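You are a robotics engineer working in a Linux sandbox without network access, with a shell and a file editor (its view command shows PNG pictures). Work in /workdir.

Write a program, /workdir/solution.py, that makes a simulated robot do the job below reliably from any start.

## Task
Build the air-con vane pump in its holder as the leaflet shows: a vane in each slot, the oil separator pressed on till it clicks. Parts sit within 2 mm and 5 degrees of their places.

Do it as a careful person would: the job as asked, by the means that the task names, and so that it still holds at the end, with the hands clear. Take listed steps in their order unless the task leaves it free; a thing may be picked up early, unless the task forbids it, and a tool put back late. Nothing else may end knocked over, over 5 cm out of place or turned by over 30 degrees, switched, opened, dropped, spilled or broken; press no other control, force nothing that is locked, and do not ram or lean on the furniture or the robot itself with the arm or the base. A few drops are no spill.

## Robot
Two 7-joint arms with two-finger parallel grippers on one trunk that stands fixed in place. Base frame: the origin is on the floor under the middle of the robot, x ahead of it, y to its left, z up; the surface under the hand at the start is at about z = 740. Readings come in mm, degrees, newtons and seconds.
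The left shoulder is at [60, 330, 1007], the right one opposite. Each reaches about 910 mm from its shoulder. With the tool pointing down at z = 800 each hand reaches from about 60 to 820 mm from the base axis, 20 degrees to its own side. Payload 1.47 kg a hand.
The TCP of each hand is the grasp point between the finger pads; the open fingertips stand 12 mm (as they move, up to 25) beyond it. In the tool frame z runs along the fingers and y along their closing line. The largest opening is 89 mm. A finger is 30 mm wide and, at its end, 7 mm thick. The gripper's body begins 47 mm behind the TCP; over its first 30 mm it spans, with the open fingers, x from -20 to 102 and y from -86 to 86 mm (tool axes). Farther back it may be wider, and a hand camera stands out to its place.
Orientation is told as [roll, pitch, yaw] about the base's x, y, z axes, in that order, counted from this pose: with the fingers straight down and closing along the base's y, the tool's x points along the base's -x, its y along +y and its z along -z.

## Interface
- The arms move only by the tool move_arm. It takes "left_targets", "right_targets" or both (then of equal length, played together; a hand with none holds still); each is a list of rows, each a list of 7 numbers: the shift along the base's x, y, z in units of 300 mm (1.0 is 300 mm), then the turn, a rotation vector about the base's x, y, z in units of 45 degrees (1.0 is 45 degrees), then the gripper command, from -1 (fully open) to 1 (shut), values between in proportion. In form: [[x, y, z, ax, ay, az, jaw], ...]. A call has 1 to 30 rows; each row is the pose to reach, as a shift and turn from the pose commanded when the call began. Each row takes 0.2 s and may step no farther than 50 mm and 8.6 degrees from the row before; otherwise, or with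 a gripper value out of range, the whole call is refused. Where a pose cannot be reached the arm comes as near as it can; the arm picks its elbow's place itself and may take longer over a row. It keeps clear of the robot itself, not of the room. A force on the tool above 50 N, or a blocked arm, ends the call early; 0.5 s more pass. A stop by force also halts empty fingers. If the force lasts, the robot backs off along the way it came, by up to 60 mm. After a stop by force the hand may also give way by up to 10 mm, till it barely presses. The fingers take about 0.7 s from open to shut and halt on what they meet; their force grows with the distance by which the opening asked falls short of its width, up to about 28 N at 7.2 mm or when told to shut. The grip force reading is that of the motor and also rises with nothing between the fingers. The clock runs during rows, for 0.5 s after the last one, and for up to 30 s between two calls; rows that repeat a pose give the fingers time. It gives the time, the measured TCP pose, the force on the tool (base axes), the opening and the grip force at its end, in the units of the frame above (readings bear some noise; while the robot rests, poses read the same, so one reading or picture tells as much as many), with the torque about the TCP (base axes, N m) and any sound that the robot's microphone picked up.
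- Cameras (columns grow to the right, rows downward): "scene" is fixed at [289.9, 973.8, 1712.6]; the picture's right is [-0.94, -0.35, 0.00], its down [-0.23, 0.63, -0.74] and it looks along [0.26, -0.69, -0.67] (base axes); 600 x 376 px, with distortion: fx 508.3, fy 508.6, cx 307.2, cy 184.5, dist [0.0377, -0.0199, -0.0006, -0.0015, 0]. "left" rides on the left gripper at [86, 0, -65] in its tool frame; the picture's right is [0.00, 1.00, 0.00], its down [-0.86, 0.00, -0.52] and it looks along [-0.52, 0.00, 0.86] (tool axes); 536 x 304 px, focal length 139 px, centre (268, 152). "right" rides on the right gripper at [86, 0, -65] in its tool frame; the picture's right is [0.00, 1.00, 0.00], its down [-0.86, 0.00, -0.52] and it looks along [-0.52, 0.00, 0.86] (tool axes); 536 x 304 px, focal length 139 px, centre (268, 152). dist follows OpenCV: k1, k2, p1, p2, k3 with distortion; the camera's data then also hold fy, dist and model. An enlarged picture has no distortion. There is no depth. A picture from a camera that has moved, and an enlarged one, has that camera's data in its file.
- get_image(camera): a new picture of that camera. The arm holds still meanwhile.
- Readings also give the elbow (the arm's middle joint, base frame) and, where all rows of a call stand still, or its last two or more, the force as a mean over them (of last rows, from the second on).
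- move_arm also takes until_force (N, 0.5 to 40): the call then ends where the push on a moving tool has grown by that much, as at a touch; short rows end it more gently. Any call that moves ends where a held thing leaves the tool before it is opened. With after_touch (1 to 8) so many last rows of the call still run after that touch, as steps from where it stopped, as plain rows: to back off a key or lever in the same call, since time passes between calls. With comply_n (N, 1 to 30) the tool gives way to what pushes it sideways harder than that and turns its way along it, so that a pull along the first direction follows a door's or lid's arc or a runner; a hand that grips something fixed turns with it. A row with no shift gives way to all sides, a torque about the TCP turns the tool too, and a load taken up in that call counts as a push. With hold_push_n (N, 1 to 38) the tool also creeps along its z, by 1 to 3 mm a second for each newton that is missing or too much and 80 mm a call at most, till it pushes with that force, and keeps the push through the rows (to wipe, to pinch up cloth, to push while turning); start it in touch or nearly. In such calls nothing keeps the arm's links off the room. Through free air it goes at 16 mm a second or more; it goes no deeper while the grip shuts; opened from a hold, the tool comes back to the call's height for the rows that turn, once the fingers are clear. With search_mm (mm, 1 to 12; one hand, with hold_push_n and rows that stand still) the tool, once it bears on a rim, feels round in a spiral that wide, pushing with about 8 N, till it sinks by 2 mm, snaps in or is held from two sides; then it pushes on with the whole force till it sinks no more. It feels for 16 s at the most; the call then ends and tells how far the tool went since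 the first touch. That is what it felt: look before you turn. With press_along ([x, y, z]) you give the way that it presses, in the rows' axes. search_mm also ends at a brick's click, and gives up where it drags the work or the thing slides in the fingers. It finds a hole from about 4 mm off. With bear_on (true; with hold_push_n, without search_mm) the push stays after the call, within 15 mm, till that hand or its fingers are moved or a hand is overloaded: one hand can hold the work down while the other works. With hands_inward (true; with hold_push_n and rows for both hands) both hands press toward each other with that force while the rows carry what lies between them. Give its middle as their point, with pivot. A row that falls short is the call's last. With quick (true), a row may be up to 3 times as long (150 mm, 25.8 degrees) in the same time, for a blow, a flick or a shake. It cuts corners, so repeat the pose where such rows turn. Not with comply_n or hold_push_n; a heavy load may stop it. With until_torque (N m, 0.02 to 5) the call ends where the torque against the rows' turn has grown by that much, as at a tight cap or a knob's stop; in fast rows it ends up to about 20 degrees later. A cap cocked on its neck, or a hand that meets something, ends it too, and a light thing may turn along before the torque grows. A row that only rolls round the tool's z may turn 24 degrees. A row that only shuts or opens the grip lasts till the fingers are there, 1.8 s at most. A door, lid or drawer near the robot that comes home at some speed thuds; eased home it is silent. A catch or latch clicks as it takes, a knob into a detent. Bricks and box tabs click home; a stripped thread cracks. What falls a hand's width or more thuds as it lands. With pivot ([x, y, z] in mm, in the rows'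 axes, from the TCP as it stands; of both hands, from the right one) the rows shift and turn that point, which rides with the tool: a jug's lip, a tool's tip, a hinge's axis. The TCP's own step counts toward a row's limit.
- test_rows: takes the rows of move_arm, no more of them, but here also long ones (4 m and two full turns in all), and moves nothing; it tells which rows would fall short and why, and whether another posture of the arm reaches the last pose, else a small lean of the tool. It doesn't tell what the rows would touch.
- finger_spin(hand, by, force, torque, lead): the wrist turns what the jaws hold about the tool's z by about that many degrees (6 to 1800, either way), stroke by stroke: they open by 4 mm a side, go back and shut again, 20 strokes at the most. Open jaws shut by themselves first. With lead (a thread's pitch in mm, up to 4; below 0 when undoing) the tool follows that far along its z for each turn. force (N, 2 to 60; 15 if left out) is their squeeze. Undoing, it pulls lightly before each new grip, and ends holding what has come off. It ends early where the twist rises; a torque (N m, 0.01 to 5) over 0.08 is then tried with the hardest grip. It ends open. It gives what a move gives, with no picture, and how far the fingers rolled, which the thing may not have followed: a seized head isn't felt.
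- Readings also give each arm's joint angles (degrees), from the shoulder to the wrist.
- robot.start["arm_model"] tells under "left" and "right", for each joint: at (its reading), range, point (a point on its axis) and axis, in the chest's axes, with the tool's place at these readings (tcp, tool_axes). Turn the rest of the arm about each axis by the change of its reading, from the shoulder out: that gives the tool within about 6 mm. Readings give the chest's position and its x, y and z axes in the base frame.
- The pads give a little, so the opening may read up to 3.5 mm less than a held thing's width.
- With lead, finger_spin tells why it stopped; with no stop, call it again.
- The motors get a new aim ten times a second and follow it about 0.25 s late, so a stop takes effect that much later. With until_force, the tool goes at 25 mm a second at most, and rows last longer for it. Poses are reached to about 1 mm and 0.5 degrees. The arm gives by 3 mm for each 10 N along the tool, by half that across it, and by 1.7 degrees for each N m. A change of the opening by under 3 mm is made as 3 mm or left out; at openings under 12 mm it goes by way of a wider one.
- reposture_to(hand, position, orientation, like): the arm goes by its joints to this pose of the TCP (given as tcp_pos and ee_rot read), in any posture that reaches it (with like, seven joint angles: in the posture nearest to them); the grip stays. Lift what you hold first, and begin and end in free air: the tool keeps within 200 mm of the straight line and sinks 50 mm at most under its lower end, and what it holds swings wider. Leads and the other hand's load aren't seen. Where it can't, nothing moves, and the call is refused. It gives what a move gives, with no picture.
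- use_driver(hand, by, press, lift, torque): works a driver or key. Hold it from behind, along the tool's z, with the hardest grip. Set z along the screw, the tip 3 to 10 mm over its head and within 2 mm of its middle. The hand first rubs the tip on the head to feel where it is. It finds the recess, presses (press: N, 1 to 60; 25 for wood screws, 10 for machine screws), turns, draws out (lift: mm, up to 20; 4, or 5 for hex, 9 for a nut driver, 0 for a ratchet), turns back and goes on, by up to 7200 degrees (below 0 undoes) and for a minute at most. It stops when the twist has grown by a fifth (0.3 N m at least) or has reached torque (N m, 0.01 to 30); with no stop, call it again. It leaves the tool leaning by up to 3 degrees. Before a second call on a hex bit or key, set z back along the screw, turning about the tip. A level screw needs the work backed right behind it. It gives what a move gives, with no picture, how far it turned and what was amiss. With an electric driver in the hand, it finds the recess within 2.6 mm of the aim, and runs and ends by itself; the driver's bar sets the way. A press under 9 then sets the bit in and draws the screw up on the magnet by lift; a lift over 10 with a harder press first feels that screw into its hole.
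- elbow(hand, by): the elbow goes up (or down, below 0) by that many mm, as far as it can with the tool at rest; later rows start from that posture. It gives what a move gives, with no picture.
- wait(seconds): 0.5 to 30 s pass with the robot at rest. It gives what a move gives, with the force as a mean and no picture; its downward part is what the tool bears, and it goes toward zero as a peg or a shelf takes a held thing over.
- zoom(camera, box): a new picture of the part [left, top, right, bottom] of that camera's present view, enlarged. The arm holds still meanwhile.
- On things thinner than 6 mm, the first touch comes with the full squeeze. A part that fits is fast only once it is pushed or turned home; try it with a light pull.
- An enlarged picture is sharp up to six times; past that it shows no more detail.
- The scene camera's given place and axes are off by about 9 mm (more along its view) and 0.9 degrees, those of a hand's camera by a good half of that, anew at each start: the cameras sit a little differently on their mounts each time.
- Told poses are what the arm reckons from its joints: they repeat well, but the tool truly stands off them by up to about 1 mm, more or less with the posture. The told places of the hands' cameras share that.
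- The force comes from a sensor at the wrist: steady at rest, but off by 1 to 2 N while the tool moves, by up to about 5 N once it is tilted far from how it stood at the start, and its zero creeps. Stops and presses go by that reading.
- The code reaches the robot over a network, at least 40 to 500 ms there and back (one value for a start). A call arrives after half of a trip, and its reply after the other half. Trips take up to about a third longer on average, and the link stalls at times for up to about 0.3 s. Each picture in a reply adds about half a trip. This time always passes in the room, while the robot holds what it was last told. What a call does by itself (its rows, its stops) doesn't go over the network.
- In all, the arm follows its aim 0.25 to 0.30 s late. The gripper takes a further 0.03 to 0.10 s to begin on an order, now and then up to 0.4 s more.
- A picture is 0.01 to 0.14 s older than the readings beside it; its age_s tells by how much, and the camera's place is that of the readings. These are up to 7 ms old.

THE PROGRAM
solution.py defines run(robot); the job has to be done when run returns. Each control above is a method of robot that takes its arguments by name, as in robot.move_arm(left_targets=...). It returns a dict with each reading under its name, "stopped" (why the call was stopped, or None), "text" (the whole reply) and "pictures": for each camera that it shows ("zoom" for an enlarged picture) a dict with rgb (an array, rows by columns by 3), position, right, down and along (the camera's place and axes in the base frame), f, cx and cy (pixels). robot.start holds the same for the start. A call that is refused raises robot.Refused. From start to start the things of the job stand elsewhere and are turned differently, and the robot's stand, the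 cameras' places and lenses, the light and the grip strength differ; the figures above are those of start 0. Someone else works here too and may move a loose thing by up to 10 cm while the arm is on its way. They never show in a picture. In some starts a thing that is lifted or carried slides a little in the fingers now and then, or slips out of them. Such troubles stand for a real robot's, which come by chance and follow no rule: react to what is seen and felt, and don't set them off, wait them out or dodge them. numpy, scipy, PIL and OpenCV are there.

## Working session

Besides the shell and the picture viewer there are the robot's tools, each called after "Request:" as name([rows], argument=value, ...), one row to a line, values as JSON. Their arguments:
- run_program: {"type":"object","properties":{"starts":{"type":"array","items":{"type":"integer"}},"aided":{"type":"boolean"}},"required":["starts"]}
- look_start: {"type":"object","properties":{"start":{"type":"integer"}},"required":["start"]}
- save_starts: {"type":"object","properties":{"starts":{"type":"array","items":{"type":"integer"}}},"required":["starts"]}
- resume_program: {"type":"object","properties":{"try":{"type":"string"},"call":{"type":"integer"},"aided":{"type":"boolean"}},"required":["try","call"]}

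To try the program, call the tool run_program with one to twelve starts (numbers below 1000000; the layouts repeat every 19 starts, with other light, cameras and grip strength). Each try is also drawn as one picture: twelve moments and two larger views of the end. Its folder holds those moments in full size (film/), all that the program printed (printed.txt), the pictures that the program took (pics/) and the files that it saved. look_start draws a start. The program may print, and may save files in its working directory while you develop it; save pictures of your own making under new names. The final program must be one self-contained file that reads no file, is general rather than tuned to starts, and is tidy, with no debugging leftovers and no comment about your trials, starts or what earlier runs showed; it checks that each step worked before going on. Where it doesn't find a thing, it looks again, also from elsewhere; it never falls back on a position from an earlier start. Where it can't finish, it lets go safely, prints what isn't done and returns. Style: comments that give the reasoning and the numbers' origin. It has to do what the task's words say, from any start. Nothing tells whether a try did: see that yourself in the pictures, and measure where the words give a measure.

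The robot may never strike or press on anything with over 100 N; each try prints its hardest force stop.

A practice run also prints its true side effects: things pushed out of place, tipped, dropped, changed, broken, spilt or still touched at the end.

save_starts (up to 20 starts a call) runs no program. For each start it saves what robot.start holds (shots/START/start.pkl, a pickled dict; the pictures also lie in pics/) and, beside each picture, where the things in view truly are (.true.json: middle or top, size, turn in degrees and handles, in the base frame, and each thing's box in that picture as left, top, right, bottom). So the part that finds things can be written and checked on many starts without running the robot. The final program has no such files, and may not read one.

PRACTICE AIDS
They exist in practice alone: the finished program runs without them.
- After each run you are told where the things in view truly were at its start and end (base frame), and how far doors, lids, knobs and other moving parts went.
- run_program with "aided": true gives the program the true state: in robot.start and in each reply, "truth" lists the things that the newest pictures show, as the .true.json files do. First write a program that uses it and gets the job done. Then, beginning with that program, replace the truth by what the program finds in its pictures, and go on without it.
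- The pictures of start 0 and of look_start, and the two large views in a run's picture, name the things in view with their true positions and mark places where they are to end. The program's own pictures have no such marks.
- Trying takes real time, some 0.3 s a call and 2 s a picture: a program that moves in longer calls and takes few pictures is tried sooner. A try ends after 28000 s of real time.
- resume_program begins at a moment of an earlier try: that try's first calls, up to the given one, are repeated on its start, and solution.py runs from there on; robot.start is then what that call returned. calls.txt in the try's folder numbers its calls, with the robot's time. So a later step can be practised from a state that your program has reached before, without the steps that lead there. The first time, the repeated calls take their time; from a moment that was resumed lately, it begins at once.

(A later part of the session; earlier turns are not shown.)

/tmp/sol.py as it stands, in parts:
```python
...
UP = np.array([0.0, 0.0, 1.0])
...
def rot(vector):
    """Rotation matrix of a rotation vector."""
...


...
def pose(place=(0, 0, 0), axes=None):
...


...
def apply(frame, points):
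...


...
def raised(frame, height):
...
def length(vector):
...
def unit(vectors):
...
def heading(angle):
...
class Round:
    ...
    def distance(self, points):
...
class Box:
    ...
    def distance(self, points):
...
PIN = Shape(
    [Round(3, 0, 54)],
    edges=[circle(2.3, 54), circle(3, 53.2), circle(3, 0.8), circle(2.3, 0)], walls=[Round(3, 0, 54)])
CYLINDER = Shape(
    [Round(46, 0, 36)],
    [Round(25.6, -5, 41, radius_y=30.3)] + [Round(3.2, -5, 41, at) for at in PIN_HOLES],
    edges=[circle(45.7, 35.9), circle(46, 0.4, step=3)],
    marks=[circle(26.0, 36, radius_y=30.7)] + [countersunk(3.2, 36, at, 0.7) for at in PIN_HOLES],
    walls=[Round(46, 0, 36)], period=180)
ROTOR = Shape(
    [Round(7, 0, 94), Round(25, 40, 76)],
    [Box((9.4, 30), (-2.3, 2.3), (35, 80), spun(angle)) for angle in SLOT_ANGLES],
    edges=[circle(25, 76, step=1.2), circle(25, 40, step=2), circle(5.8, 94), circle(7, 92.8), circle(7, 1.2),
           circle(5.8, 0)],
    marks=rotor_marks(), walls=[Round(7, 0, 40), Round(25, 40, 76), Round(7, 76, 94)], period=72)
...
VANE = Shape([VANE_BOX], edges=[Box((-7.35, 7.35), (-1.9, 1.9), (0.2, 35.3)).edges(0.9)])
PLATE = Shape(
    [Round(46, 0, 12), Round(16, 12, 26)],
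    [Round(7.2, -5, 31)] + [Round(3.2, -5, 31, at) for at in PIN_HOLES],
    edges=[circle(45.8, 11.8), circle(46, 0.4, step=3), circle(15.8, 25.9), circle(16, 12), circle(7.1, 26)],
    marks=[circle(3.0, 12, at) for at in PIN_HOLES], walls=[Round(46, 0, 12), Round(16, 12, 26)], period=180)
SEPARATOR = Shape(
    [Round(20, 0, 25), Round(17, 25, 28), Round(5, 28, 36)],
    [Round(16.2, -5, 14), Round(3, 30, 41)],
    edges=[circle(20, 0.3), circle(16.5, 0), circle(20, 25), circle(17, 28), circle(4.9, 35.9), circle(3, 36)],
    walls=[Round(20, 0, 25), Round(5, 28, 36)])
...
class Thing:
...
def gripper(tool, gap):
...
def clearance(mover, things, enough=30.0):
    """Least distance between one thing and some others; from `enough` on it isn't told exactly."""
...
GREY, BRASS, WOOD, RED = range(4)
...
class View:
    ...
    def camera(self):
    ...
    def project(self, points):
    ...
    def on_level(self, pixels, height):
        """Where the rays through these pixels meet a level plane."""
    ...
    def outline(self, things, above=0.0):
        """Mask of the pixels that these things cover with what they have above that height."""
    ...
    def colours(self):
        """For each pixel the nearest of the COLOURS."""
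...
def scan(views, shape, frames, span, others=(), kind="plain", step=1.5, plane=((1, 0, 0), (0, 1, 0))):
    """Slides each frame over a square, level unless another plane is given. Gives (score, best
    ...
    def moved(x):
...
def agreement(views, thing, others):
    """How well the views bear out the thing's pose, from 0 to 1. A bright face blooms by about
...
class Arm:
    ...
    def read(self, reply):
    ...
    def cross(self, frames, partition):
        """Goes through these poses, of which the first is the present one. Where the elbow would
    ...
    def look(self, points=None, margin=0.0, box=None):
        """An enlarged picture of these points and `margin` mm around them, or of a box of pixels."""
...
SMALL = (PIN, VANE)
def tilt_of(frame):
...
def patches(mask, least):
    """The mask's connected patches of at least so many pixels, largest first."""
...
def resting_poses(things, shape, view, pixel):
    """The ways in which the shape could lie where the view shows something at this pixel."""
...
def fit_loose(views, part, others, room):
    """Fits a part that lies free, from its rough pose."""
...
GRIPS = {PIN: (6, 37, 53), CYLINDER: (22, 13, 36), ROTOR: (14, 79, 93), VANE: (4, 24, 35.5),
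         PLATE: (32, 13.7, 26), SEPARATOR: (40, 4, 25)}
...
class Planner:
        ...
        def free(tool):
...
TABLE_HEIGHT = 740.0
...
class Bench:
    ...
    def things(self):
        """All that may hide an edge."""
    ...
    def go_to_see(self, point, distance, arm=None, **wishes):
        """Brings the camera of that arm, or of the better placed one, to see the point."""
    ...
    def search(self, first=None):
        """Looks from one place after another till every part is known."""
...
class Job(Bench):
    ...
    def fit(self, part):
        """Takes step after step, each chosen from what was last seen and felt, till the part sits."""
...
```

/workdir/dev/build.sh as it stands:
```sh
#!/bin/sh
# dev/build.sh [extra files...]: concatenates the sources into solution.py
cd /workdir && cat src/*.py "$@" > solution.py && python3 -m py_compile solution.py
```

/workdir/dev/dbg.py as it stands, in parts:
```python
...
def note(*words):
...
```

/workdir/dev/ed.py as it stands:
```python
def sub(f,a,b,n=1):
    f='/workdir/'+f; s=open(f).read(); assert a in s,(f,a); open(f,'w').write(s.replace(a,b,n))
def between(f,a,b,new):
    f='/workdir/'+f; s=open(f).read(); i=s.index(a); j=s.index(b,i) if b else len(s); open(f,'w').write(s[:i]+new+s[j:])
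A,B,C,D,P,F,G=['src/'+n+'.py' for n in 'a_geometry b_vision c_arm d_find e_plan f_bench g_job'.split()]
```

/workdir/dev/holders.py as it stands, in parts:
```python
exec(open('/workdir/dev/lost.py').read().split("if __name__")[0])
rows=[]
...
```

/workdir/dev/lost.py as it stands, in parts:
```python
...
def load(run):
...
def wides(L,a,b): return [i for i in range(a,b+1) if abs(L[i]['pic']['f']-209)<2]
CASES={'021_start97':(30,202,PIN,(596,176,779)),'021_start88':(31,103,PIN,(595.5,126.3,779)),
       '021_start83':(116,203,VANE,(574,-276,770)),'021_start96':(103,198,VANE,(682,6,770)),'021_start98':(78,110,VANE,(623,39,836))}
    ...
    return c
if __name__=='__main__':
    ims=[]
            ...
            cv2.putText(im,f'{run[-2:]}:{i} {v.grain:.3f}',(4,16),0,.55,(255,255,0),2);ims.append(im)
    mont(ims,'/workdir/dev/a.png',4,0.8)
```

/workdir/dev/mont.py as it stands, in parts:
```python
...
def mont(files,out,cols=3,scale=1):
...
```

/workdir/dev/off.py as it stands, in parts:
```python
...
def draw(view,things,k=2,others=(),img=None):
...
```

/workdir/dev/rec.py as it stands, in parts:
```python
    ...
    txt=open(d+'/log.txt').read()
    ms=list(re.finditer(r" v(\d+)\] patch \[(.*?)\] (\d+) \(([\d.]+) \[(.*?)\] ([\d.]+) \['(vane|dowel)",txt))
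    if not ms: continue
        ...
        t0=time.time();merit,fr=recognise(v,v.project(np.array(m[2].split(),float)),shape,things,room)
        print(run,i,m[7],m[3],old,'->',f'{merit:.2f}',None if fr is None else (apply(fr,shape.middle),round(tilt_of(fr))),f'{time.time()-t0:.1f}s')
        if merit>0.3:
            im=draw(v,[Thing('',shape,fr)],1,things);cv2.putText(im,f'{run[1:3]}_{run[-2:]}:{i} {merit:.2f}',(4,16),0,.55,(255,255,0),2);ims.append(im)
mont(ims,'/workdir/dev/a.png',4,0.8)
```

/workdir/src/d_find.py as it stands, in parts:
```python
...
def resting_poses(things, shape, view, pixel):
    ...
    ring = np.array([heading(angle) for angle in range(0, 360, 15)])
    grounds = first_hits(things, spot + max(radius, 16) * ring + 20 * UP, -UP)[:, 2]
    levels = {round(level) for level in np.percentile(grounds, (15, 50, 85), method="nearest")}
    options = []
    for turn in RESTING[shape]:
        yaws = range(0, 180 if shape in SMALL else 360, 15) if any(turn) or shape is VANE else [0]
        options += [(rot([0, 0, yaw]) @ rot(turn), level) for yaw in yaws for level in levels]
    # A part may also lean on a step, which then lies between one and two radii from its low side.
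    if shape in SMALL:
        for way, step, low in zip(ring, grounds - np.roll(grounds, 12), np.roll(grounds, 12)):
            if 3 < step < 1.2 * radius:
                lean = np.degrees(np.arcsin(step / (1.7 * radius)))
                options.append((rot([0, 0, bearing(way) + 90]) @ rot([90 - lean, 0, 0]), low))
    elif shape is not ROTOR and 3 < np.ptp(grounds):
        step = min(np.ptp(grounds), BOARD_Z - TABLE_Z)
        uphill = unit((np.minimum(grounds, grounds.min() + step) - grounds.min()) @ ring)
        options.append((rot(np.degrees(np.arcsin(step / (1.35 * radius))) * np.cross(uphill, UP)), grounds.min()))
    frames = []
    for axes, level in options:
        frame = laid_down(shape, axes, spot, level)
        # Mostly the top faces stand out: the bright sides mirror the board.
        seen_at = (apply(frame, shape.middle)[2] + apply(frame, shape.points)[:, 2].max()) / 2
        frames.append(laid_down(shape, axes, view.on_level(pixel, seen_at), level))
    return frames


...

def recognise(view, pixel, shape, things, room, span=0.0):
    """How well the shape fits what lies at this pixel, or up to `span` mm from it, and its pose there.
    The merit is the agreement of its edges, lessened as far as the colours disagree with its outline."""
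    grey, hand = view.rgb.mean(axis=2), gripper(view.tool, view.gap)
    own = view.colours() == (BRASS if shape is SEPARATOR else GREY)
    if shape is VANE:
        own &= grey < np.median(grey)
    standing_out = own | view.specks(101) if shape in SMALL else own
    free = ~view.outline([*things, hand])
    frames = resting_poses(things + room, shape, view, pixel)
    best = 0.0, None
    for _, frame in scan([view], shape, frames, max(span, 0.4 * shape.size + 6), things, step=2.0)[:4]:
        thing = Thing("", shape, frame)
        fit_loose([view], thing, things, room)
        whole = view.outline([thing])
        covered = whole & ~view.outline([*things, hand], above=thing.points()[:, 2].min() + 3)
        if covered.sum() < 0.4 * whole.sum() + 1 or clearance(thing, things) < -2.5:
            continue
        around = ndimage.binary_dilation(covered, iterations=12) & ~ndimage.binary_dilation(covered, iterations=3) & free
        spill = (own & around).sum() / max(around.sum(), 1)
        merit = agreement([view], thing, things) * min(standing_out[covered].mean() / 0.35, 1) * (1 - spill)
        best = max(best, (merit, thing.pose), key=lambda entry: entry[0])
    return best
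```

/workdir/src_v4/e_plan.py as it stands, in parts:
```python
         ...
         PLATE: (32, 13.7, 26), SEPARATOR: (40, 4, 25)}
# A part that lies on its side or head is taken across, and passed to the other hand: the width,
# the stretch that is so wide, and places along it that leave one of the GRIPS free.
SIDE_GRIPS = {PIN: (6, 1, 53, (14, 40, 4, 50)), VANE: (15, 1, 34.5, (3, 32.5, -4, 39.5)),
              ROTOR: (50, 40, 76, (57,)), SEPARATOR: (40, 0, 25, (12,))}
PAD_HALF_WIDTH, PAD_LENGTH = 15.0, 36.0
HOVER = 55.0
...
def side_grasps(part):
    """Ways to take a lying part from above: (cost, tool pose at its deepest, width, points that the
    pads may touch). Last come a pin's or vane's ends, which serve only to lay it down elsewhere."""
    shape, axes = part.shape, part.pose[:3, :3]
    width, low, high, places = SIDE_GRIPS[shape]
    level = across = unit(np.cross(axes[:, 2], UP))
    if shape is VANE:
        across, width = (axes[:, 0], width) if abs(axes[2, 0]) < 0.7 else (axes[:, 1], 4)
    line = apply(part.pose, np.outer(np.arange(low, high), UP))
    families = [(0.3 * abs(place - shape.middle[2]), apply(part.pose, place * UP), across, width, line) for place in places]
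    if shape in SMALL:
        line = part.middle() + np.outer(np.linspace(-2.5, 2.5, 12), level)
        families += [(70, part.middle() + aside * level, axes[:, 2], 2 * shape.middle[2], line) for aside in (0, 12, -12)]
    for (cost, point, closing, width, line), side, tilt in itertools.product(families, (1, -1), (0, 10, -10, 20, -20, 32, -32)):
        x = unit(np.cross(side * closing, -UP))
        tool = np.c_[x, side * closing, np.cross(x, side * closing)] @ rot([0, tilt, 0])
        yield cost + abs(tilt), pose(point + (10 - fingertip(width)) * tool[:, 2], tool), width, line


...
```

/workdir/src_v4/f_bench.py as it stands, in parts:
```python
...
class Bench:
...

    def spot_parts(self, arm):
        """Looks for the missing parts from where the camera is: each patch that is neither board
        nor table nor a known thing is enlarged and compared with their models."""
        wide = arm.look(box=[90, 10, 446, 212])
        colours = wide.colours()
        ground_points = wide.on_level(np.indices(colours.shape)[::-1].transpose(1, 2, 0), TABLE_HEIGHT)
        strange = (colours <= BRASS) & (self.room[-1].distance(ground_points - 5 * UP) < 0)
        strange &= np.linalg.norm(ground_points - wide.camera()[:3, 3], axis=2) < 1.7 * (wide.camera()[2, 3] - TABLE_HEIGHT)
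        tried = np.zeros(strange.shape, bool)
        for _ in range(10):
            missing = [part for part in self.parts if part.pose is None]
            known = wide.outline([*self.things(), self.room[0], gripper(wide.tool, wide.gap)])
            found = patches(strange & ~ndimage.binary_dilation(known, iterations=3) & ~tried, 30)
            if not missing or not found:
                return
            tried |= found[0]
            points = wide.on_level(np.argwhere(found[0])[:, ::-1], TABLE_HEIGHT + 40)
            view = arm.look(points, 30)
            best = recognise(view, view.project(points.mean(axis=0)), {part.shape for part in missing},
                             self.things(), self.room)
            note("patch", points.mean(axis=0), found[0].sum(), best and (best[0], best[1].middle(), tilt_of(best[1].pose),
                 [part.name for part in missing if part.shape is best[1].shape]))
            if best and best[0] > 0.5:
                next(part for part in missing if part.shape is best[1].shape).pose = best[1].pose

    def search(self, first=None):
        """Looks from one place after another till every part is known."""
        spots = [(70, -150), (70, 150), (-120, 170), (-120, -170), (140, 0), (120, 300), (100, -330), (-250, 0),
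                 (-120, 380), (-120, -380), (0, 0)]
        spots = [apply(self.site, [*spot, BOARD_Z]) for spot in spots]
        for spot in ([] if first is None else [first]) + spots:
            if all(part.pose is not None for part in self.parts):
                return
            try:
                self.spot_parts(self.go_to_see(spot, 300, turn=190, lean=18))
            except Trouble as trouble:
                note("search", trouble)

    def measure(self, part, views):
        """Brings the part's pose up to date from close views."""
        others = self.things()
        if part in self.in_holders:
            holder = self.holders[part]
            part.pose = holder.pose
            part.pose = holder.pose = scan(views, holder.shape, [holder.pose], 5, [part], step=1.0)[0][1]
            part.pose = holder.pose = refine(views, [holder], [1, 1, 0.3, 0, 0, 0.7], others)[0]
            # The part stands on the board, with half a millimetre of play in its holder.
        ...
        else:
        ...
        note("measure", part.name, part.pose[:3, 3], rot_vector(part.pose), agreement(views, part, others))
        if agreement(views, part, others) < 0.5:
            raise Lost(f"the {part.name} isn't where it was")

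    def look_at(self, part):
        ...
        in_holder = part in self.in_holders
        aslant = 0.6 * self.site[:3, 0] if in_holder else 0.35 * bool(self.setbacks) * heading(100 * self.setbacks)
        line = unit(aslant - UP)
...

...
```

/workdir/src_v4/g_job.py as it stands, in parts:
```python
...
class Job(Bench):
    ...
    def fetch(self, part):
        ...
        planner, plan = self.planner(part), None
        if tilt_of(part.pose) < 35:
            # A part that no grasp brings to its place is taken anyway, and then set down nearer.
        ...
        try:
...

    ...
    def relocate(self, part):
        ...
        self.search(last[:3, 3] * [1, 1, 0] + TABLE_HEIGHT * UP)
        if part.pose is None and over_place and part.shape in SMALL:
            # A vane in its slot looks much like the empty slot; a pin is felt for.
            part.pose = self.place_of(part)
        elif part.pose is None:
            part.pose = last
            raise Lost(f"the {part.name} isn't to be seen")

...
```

```bash
cd /workdir && cat > /tmp/e2.py <<'E'
exec(open('/workdir/dev/ed.py').read())
sub(D,'''    standing_out = own | view.specks(101) if shape in SMALL else own
''','''    # The sides of a standing pin or vane mirror the board; only their small tops keep their colour.
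    enough = 0.1 if shape in SMALL else 0.35
''')
sub(D,'min(standing_out[covered].mean() / 0.35, 1)','min(own[covered].mean() / enough, 1)')
sub(D,'''def recognise(view, pixel, shape, things, room, span=0.0):
    """How well the shape fits what lies at this pixel, or up to `span` mm from it, and its pose there.
    The merit is the agreement of its edges, lessened as far as the colours disagree with its outline."""
    grey, hand''','''def least_agreement(shape):
    """From here on a part counts as seen. A pin's outline is faint, as it mirrors what it lies on."""
    return 0.36 if shape is PIN else 0.5


def recognise(view, pixel, shape, things, room):
    """How well the shape fits what lies at this pixel, and its pose there. The merit is the
    agreement of its edges, lessened as far as the colours disagree with its outline."""
    grey, hand''')
sub(D,'max(span, 0.4 * shape.size + 6)','0.4 * shape.size + 6')
sub(D,'''    frames = []
    for axes, level in options:''','''    # On the pump, a large part can hang at any height and lean any way.
    if shape not in SMALL and np.ptp(grounds) > 30:
        leans = [np.zeros(3)] + [tilt * heading(way) for tilt in (15, 30) for way in range(0, 360, 45)]
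        options += [(rot(lean), level) for lean in leans for level in np.arange(grounds.min(), grounds.max() + 6, 12)]
    frames = []
    for axes, level in options:''')
between(F,'    def spot_parts(','    def search(','''    def identify(self, view, points, parts):
        """Of these parts, the one that fits best at one of the points gets its pose there."""
        fits = []
        for part, point in itertools.product({part.shape: part for part in parts}.values(), points):
            others = [thing for thing in self.things() if thing is not part]
            fits.append((*recognise(view, view.project(point), part.shape, others, self.room), part))
        merit, frame, part = max(fits, key=lambda fit: fit[0])
        note("patch", points[0], len(points), frame is not None and (merit, apply(frame, part.shape.middle), tilt_of(frame), [part.name]))
        if merit > least_agreement(part.shape):
            part.pose = frame

    def spot_parts(self, arm):
        """Looks for the missing parts from where the camera is: each patch that is neither board
        nor table nor a known thing is enlarged and compared with their models."""
        wide = arm.look(box=[90, 10, 446, 212])
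        metal, specks, eye = wide.colours() <= BRASS, wide.specks(11), wide.camera()[:3, 3]
        ground = wide.on_level(np.indices(metal.shape)[::-1].transpose(1, 2, 0), TABLE_HEIGHT)
        untried = self.room[-1].distance(ground - 5 * UP) < 0
        untried &= np.linalg.norm(ground - eye, axis=2) < 1.7 * (eye[2] - TABLE_HEIGHT)
        for _ in range(10):
            wanted = [part for part in self.parts if part.pose is None]
            known = wide.outline([*self.things(), self.room[0], gripper(wide.tool, wide.gap)])
            strange = untried & ~ndimage.binary_dilation(known, iterations=3)
            found = patches(strange & metal, 30)
            if any(part.shape in SMALL for part in wanted):
                found += patches(strange & specks, 14)
            if not wanted or not found:
                return
            untried &= ~ndimage.binary_dilation(found[0], iterations=2)
            if found[0].sum() > 400:
                # A large patch may also be a known part that someone has moved.
                wanted += [part for part in self.parts if part.shape not in SMALL and part not in self.fitted]
            points = wide.on_level(np.argwhere(found[0])[:, ::-1], TABLE_HEIGHT + 40)
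            self.identify(arm.look(points, 30), [points.mean(axis=0)], wanted)

    def search_pump(self, part):
        """A part that has fallen onto the pump makes no patch of its own, so it is tried all over the top."""
        top = max([0] + [thing.shape.solids[0].top + thing.pose[2, 3] - self.head.pose[2, 3]
                         for thing in self.fitted if thing.shape in (CYLINDER, PLATE)])
        points = apply(raised(self.head.pose, top + 4), [radius * heading(angle) for radius, step in ((18, 60), (38, 36))
                                                         for angle in range(0, 360, step)])
        middle = points.mean(axis=0)
        view = self.go_to_see(middle, 220, line=unit(0.25 * heading(100 * self.setbacks) - UP)).look(points, 40)
        self.identify(view, points if part.shape in SMALL else points[::2], [part])

''')
sub(F,'''        if agreement(views, part, others) < 0.5:''','''        if agreement(views, part, others) < least_agreement(part.shape):''')
sub(F,'aslant = 0.6 * self.site[:3, 0] if','aslant = -0.6 * self.site[:3, 0] if')
sub(G,'''        if part.pose is None and over_place and part.shape in SMALL:''','''        if part.pose is None:
            self.search_pump(part)
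        if part.pose is None and over_place and part.shape in SMALL:''')
# rotor by its shaft
between(P,'# A part that lies on its side or head','PAD_HALF_WIDTH,','''# A part that lies on its side or head is taken across, and passed to the other hand: the width,
# the stretch that is so wide, and places along it that leave one of the GRIPS free.
SIDE_GRIPS = {PIN: [(6, 1, 53, (14, 40, 4, 50))], VANE: [(15, 1, 34.5, (3, 32.5, -4, 39.5))],
              ROTOR: [(50, 40, 76, (57,)), (14, 1, 40, (22, 14))], SEPARATOR: [(40, 0, 25, (12,))]}
''')
between(P,'    width, low, high, places = SIDE_GRIPS[shape]','    if shape in SMALL:\n        line','''    level = across = unit(np.cross(axes[:, 2], UP))
    families = []
    for width, low, high, places in SIDE_GRIPS[shape]:
        if shape is VANE:
            across, width = (axes[:, 0], width) if abs(axes[2, 0]) < 0.7 else (axes[:, 1], 4)
        line = apply(part.pose, np.outer(np.arange(low, high), UP))
        # The rotor is heavy, so it matters more how far from its middle it is held.
        families += [((0.3 + (shape is ROTOR)) * abs(place - shape.middle[2]), apply(part.pose, place * UP), across, width, line)
                     for place in places]
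''')
E
python3 /tmp/e2.py && dev/build.sh dev/dbg.py && cat dev/drops.py | head -60; cat > /tmp/t.py <<'E'
exec(open('/workdir/dev/lost.py').read().split("if __name__")[0])
L,site,room=load('021_start88');txt=open('/workdir/runs/021_start88/log.txt').read();ims=[]
for m in list(re.finditer(r" v(\d+)\] patch \[(.*?)\] (\d+) ",txt)):
    i=int(m[1])
    if not 119<i<146: continue
    v=view(L,i);things=known(L,i);t0=time.time()
    merit,fr=recognise(v,v.project(np.array(m[2].split(),float)),CYLINDER,things,room)
    print(i,m[3],f'{merit:.2f}',None if fr is None else (apply(fr,CYLINDER.middle),round(tilt_of(fr))),f'{time.time()-t0:.1f}s')
    im=draw(v,[Thing('',CYLINDER,fr)] if fr is not None else [],1,things);cv2.putText(im,f'{i} {merit:.2f}',(4,16),0,.55,(255,255,0),2);ims.append(im)
mont(ims,'/workdir/dev/a.png',4,0.8)
E
python3 /tmp/t.py
```

```text
"""drops.py kind seed n : can a dropped part be taken?"""
__name__='x';exec(open('/workdir/dev/plans.py').read())
kind,seed,n=sys.argv[1],int(sys.argv[2]),int(sys.argv[3]);rng=np.random.default_rng(seed)
bad=[];ends=0;t0=time.time()
for trial in range(n):
    s=int(rng.integers(19));j=job(s)
    part=j.vanes[rng.integers(5)] if kind=='vane' else j.pins[rng.integers(2)]
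    for p in j.parts[:j.parts.index(part)]:
        p.pose=j.place_of(p);j.fitted.append(p)
    start=part.pose[:3,3];others=[t for t in j.things() if t is not part]
    while True:
        u=rng.random()**1.5;spot=start*(1-u)+u*j.head.pose[:3,3]+rng.normal(0,22,3)
        turn=(90,0,0) if kind=='pin' or rng.random()<.65 else (0,90,0)
        part.pose=laid_down(part.shape,rot([0,0,rng.uniform(0,360)])@rot(turn),spot,752.1)
        if clearance(part,others)>0.2 and clearance(part,j.room[1:2])<1: break
    pl=j.planner(part).for_lying()
    if pl is None:
        t1=time.time();dr=j.planner(part).for_dragging();t1=time.time()-t1;p0=part.pose;pl2=None
        if dr:
            part.pose=shifted(p0,dr[2]);pl2=j.planner(part).for_lying();part.pose=p0
        print('NONE',s,part.name,turn,apply(inverse(j.site),part.middle()).round(),round(bearing(part.pose[:3,2])),'drag',dr and (dr[0].side,round(180-tilt_of(dr[1])),dr[2][:2].round().tolist()),f'{t1:.0f}s','then',pl2 and pl2.width,flush=True)
        bad.append(pl2 is None)
    else: ends+=pl.width>20
print(kind,n,'none',len(bad),'hard',sum(bad),'by ends',ends,f'{time.time()-t0:.0f}s')
121 3312 0.00 None 11.0s
123 2380 0.00 None 8.0s
125 2445 0.00 None 5.2s
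127 2893 0.00 None 6.5s
129 3303 0.00 None 7.1s
131 598 0.00 None 8.8s
132 123 0.00 None 9.4s
134 113 0.00 None 8.5s
136 422 0.29 (array([572.98, -39.91, 826.68]), 29) 7.2s
138 1036 0.00 None 4.5s
139 900 0.00 None 4.4s
141 62 0.00 None 4.0s
142 43 0.00 None 3.6s
145 2838 0.00 None 11.0s
```

View /workdir/dev/a.png

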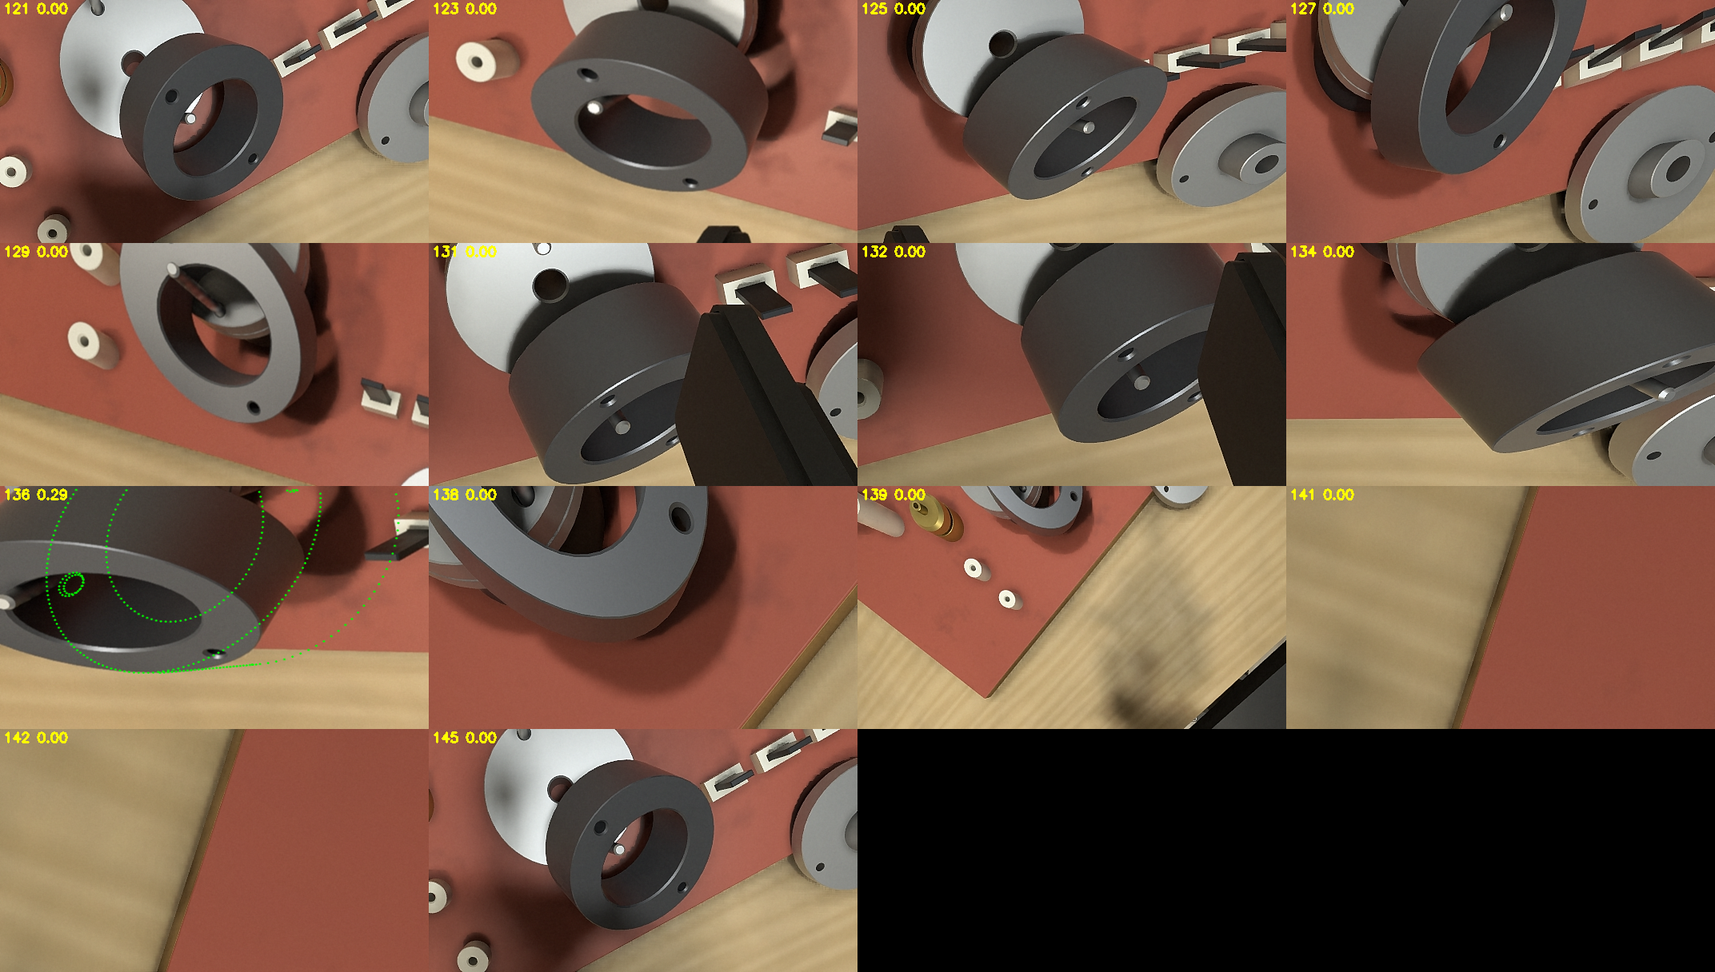

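```bash
cd /workdir && cat > /tmp/t.py <<'E'
exec(open('/workdir/dev/lost.py').read().split("if __name__")[0])
L,site,room=load('021_start88');ims=[]
for i,p in ((121,[527.53,10.21,780.]),(125,[520.06,-8.03,780.]),(145,[527.53,10.21,780.])):
    v=view(L,i);things=known(L,i)
    frames=resting_poses(things+room,CYLINDER,v,v.project(np.array(p)))
    print(len(frames))
    for sc,fr in scan([v],CYLINDER,frames,26,things,step=2.0)[:4]:
        t=Thing('',CYLINDER,fr);fit_loose([v],t,things,room)
        print(i,f'{sc:.2f}',apply(fr,CYLINDER.middle),round(tilt_of(fr)),'->',t.middle(),round(tilt_of(t.pose)),clearance(t,things),agreement([v],t,things))
        ims.append(draw(v,[t],1,things))
mont(ims,'/workdir/dev/a.png',4,0.8)
E
python3 /tmp/t.py
```

```text
156
121 0.75 [547.33  22.47 805.1 ] 15 -> [547.62  22.46 804.55] 20 -10.747070363262083 0.4285864531993866
121 0.73 [549.33  22.47 805.1 ] 15 -> [547.89  22.39 803.79] 21 -11.27940843421618 0.4495276212692261
121 0.72 [547.33  24.47 805.1 ] 15 -> [547.71  22.4  804.84] 19 -9.67381650004046 0.43280598521232605
121 0.72 [551.33  22.47 805.1 ] 15 -> [550.69  22.58 806.  ] 10 -6.8732675952451245 0.41164086759090424
3
125 0.58 [545.45  17.01 769.8 ] 0 -> [546.72  19.96 769.65] 0 -4.871901314027241 0.4053551256656647
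125 0.49 [539.86   8.15 757.8 ] 0 -> [539.78   8.05 758.17] 7 -7.903442740273249 0.38516323268413544
125 0.48 [543.8   -2.43 766.35] 11 -> [544.4   -1.15 766.13] 11 -7.927109558104235 0.3632805347442627
156
145 0.74 [547.47  23.93 814.42] 30 -> [548.13  22.54 810.65] 31 -10.690684772852478 0.438240110874176
145 0.74 [547.47  21.93 814.42] 30 -> [547.03  22.93 813.11] 29 -8.46164753683086 0.39352305233478546
145 0.74 [547.11  25.65 817.1 ] 15 -> [546.94  24.4  816.3 ] 12 -7.9086785722344075 0.42561502754688263
145 0.73 [546.88  21.92 805.1 ] 15 -> [547.52  22.43 808.49] 11 -7.755452054231448 0.4434110224246979
```

View /workdir/dev/a.png

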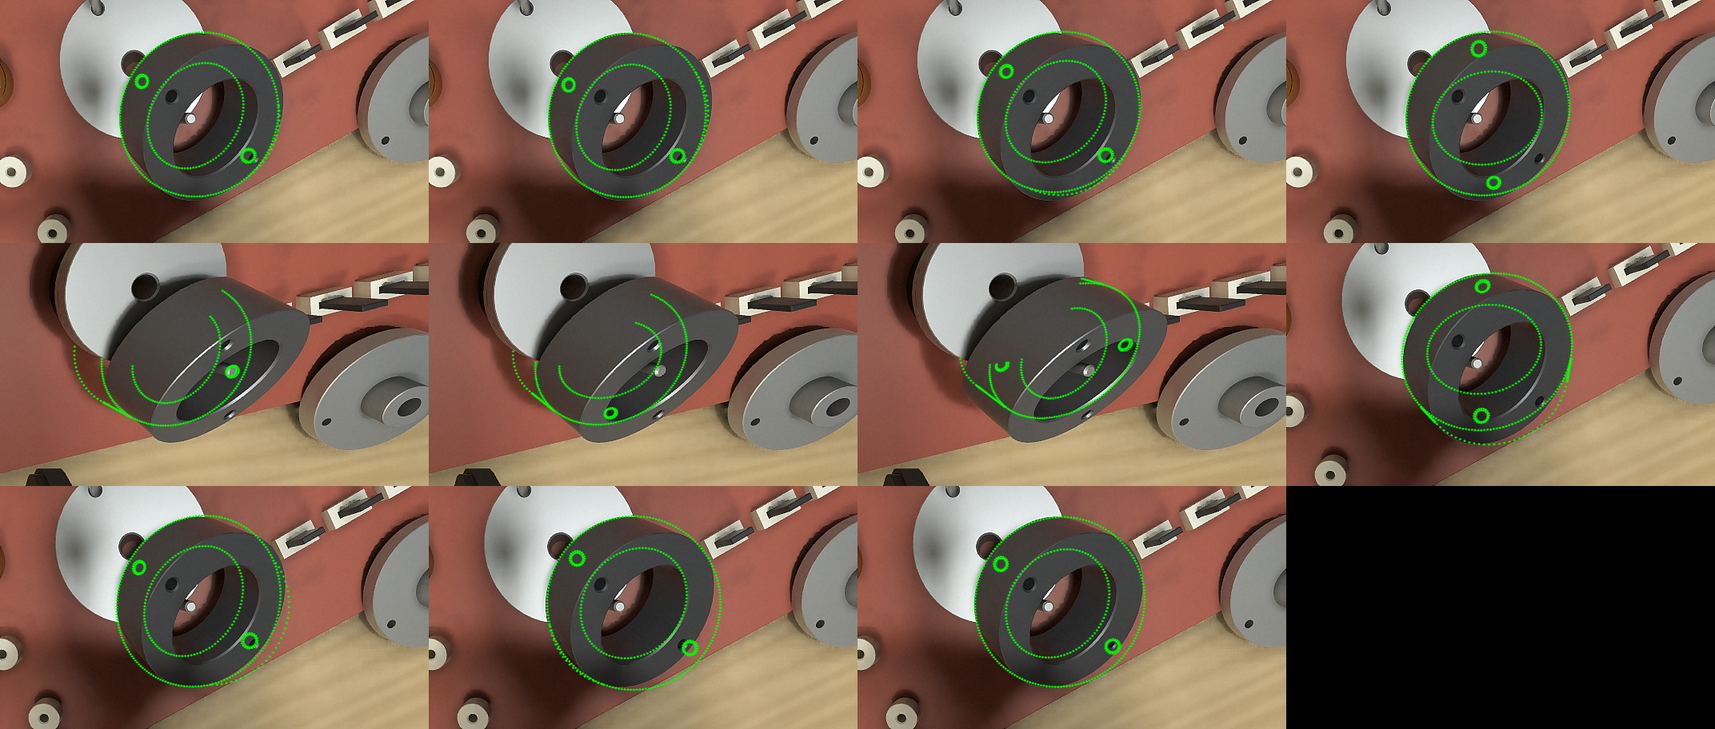

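```bash
cd /workdir && cat > /tmp/t.py <<'E'
exec(open('/workdir/dev/lost.py').read().split("if __name__")[0])
L,site,room=load('021_start88');ims=[]
for i,p in ((121,[527.53,10.21,780.]),(123,[540,22,800.]),(125,[550,22,800.]),(145,[527.53,10.21,780.])):
    v=view(L,i);things=known(L,i)
    frames=resting_poses(things+room,CYLINDER,v,v.project(np.array(p)))
    print(len(frames))
    for sc,fr in [f for f in scan([v],CYLINDER,frames,26,things,step=2.0) if -5<clearance(Thing('',CYLINDER,f[1]),things+room)<8][:4]:
        t=Thing('',CYLINDER,fr);fit_loose([v],t,things,room)
        print(i,f'{sc:.2f}',apply(fr,CYLINDER.middle),round(tilt_of(fr)),'->',t.middle(),round(tilt_of(t.pose)),clearance(t,things),agreement([v],t,things))
        ims.append(draw(v,[t],1,things))
mont(ims,'/workdir/dev/a.png',4,0.8)
E
python3 /tmp/t.py
```

```text
156
121 0.59 [547.37  22.68 814.42] 30 -> [547.15  22.89 810.4 ] 31 -0.47230997927243834 0.8667306005954742
121 0.58 [546.22  25.44 816.8 ] 0 -> [547.4   24.64 816.35] 0 -0.4322887751932285 0.3921288400888443
121 0.58 [547.13  26.58 826.42] 30 -> [548.31  27.03 824.92] 32 -0.003591437667651576 0.38000841438770294
121 0.57 [546.37  25.6  817.8 ] 0 -> [546.58  25.56 819.33] 5 -0.8689763233793428 0.3795013874769211
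88
123 0.59 [561.67   5.81 817.1 ] 15 -> [560.1    8.4  811.76] 13 -3.2471718274707655 0.37965041399002075
123 0.58 [574.91  -1.15 838.42] 30 -> [575.46   0.26 838.29] 30 -2.3914947101111466 0.34097596257925034
123 0.55 [568.51   8.69 814.42] 30 -> [567.83   7.93 813.07] 27 -1.0818596781499537 0.3473312258720398
123 0.55 [553.67  13.8  817.1 ] 15 -> [554.01  15.06 816.5 ] 16 -6.1792066029665875 0.38197413086891174
88
125 0.54 [560.14  43.4  817.1 ] 15 -> [560.59  43.24 815.61] 13 -3.6883673189062165 0.3445482850074768
125 0.54 [546.89  22.72 814.42] 30 -> [547.54  22.1  815.48] 28 -1.7399880335522084 0.4814208000898361
125 0.53 [560.14  43.4  817.1 ] 15 -> [558.2   42.08 814.48] 12 -3.066521104511935 0.3293147683143616
125 0.50 [553.5   28.85 826.42] 30 -> [554.25  28.6  827.15] 30 5.354190055299512 0.44292861223220825
156
145 0.68 [550.02  24.8  816.8 ] 0 -> [547.8   23.77 813.44] 5 -7.114404023024576 0.4412418603897095
145 0.66 [548.2   24.95 817.8 ] 0 -> [548.61  24.26 816.36] 0 -0.4203103960479666 0.38854868710041046
145 0.65 [551.11  25.65 817.1 ] 15 -> [549.77  24.   814.32] 4 -1.8005509079234905 0.4411740154027939
145 0.64 [547.47  23.93 814.42] 30 -> [547.63  23.01 812.17] 32 -2.081487451750206 0.818881094455719
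```

View /workdir/dev/a.png

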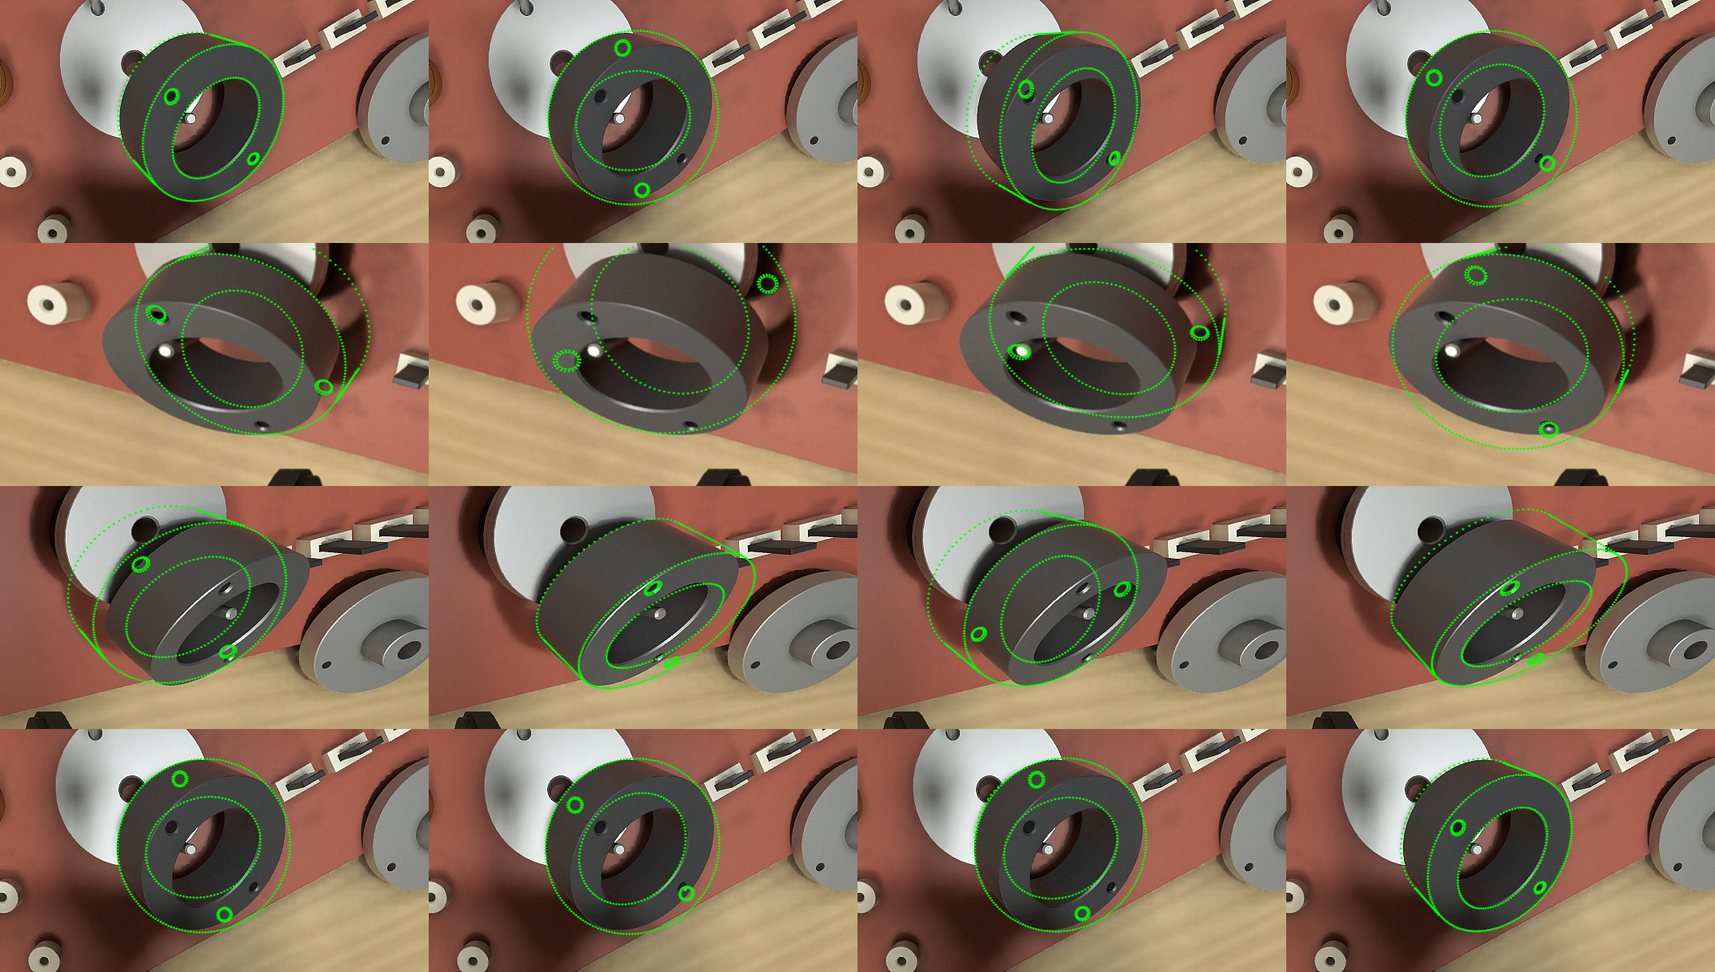

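```bash
cd /workdir && cat > /tmp/e3.py <<'E'
exec(open('/workdir/dev/ed.py').read())
sub(D,'''    for _, frame in scan([view], shape, frames, 0.4 * shape.size + 6, things, step=2.0)[:4]:
        thing = Thing("", shape, frame)
        fit_loose''','''    trials = (Thing("", shape, frame) for _, frame in scan([view], shape, frames, 0.4 * shape.size + 6, things, step=2.0))
    # A part neither floats nor reaches into another thing.
    for thing in itertools.islice((trial for trial in trials if -6 < clearance(trial, things + room) < 8), 5):
        fit_loose''')
sub(G,'''        if tilt_of(part.pose) < 35:''','''        if tilt_of(part.pose) < (35 if part.shape in SIDE_GRIPS else 50):''')
E
python3 /tmp/e3.py; cat > dev/rec2.py <<'E'
"""re-run recognise on all logged accepted patch views"""
exec(open('/workdir/dev/lost.py').read().split("if __name__")[0])
SH={'cyl':CYLINDER,'rot':ROTOR,'rea':PLATE,'oil':SEPARATOR,'van':VANE,'dow':PIN}
for d in sorted(glob.glob(f'/workdir/runs/{sys.argv[1]}*')):
    run=d.split('/')[-1];txt=open(d+'/log.txt').read()
    L,site,room=load(run);out=[]
    for m in re.finditer(r" v(\d+)\] patch \[(.*?)\] (\d+) \(([\d.]+) \[(.*?)\] ([\d.]+) \['(...)",txt):
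        i=int(m[1]);old=float(m[4])
        if old<0.5: continue
        v=view(L,i);shape=SH[m[7]];things=known(L,i)
        t0=time.time();merit,fr=recognise(v,v.project(np.array(m[2].split(),float)),shape,things,room)
        dd=99 if fr is None else length(apply(fr,shape.middle)-np.array(m[5].split(),float))
        out.append(f'{m[7]}{i}:{merit-old:+.2f}/{dd:.0f}mm/{time.time()-t0:.0f}s'+('!!!' if dd>3 or merit<old-0.1 else ''))
    print(run,*out,flush=True)
E
(python3 dev/rec2.py 020 > /tmp/r20.txt &  python3 dev/rec2.py 019 > /tmp/r19.txt; python3 dev/rec2.py 021 > /tmp/r21.txt; wait); cat /tmp/r19.txt /tmp/r20.txt /tmp/r21.txt
```

```text
019_start104 rea17:+0.06/0mm/1s oil18:+0.09/0mm/1s cyl21:+0.03/0mm/2s rot22:+0.23/1mm/5s
019_start80 rea17:+0.02/0mm/1s oil18:+0.10/0mm/1s rot23:+0.20/1mm/6s rot46:+0.17/6mm/6s!!! rot49:+0.18/6mm/6s!!! rot52:+0.21/6mm/5s!!! rot55:+0.18/1mm/5s rot58:+0.18/6mm/6s!!! rot61:+0.14/6mm/6s!!!
019_start82 rea17:+0.01/0mm/1s oil18:+0.11/0mm/1s cyl21:+0.06/0mm/4s rot22:+0.21/1mm/6s oil88:+0.04/0mm/2s
019_start84 rea17:+0.06/0mm/1s oil19:+0.02/0mm/1s cyl21:+0.14/0mm/2s rot24:+0.12/1mm/6s cyl40:+0.06/0mm/2s
019_start86 rea17:+0.04/0mm/1s rot18:+0.20/1mm/5s oil19:+0.04/0mm/2s cyl21:+0.13/0mm/3s cyl37:+0.08/0mm/2s van51:+0.02/0mm/1s van56:+0.04/0mm/1s van65:+0.02/0mm/1s
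019_start87 rea17:+0.05/0mm/2s oil18:+0.08/0mm/2s rot20:+0.19/1mm/5s cyl21:+0.03/0mm/2s
020_start100 rot25:-0.00/0mm/5s oil27:-0.00/0mm/1s cyl29:+0.00/0mm/2s rea32:-0.00/0mm/1s
020_start101 rea25:-0.00/0mm/1s oil26:-0.00/0mm/1s rot28:+0.00/0mm/5s cyl29:-0.00/0mm/2s
020_start103 rea25:+0.00/0mm/1s oil26:+0.00/0mm/1s rot27:-0.00/0mm/5s cyl30:-0.00/0mm/3s
020_start83 rea25:+0.00/0mm/1s rot26:+0.00/0mm/5s oil27:+0.00/0mm/1s cyl29:+0.00/0mm/2s
020_start88 rea25:-0.00/0mm/2s cyl26:+0.00/0mm/5s oil27:+0.00/0mm/1s rot30:+0.00/0mm/5s van73:+0.01/0mm/2s
020_start89 rea25:-0.00/0mm/2s rot26:-0.00/0mm/5s cyl28:-0.00/0mm/4s oil30:-0.00/0mm/1s
020_start90 rea25:+0.00/0mm/2s oil26:-0.00/0mm/2s rot27:+0.01/0mm/4s cyl29:-0.00/0mm/3s rea75:+0.00/0mm/1s
020_start91 rea25:+0.00/0mm/2s rot26:-0.00/0mm/5s cyl27:-0.00/0mm/3s oil28:-0.00/0mm/2s rot49:+0.00/0mm/5s rea84:+0.00/0mm/1s
020_start92 rea25:+0.00/0mm/2s rot26:+0.00/0mm/5s oil27:-0.00/0mm/1s cyl29:-0.00/0mm/4s
020_start93 rea25:+0.00/0mm/2s rot26:+0.01/0mm/5s cyl28:+0.00/0mm/3s oil30:+0.00/0mm/2s
020_start94 rea25:-0.00/0mm/1s rot26:+0.00/0mm/5s oil27:+0.00/0mm/2s cyl28:+0.00/0mm/9s van69:-0.00/0mm/1s
020_start95 rea25:-0.00/0mm/1s oil26:-0.00/0mm/1s cyl28:+0.00/0mm/2s rot29:+0.00/0mm/6s rot49:+0.00/0mm/6s
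021_start83 rea25:+0.00/0mm/1s rot26:-0.00/0mm/6s oil27:-0.00/0mm/2s cyl29:+0.00/0mm/2s dow41:-0.00/8mm/1s!!! rot60:+0.00/0mm/6s van80:-0.00/0mm/1s van86:+0.00/0mm/1s van93:+0.00/0mm/1s van106:-0.00/0mm/1s van134:+0.39/0mm/1s van157:+0.39/0mm/1s van203:+0.35/0mm/1s van209:+0.00/0mm/1s rea223:+0.00/0mm/1s
021_start88 rea25:+0.00/0mm/2s cyl26:+0.00/0mm/4s oil27:-0.00/0mm/1s rot29:+0.00/0mm/5s dow103:+0.00/0mm/1s
021_start96 rea25:-0.00/0mm/1s cyl29:-0.00/0mm/5s rot30:+0.00/0mm/5s oil33:-0.00/0mm/2s dow44:+0.38/0mm/1s van80:-0.00/0mm/1s van92:-0.00/0mm/1s
021_start97 cyl25:+0.00/0mm/5s rea26:+0.00/0mm/2s oil27:-0.00/0mm/2s rot28:+0.00/0mm/4s
021_start98 rea25:-0.00/0mm/2s rot26:-0.00/0mm/4s oil27:-0.00/0mm/1s cyl30:+0.00/0mm/2s dow40:+0.01/0mm/1s dow47:-0.01/0mm/1s cyl62:-0.00/0mm/2s
021_start99 rea25:-0.00/0mm/1s oil26:-0.00/0mm/2s cyl29:+0.00/0mm/5s rot30:+0.00/0mm/6s dow40:-0.00/0mm/1s rot59:+0.00/0mm/5s rot63:-0.00/0mm/6s
```

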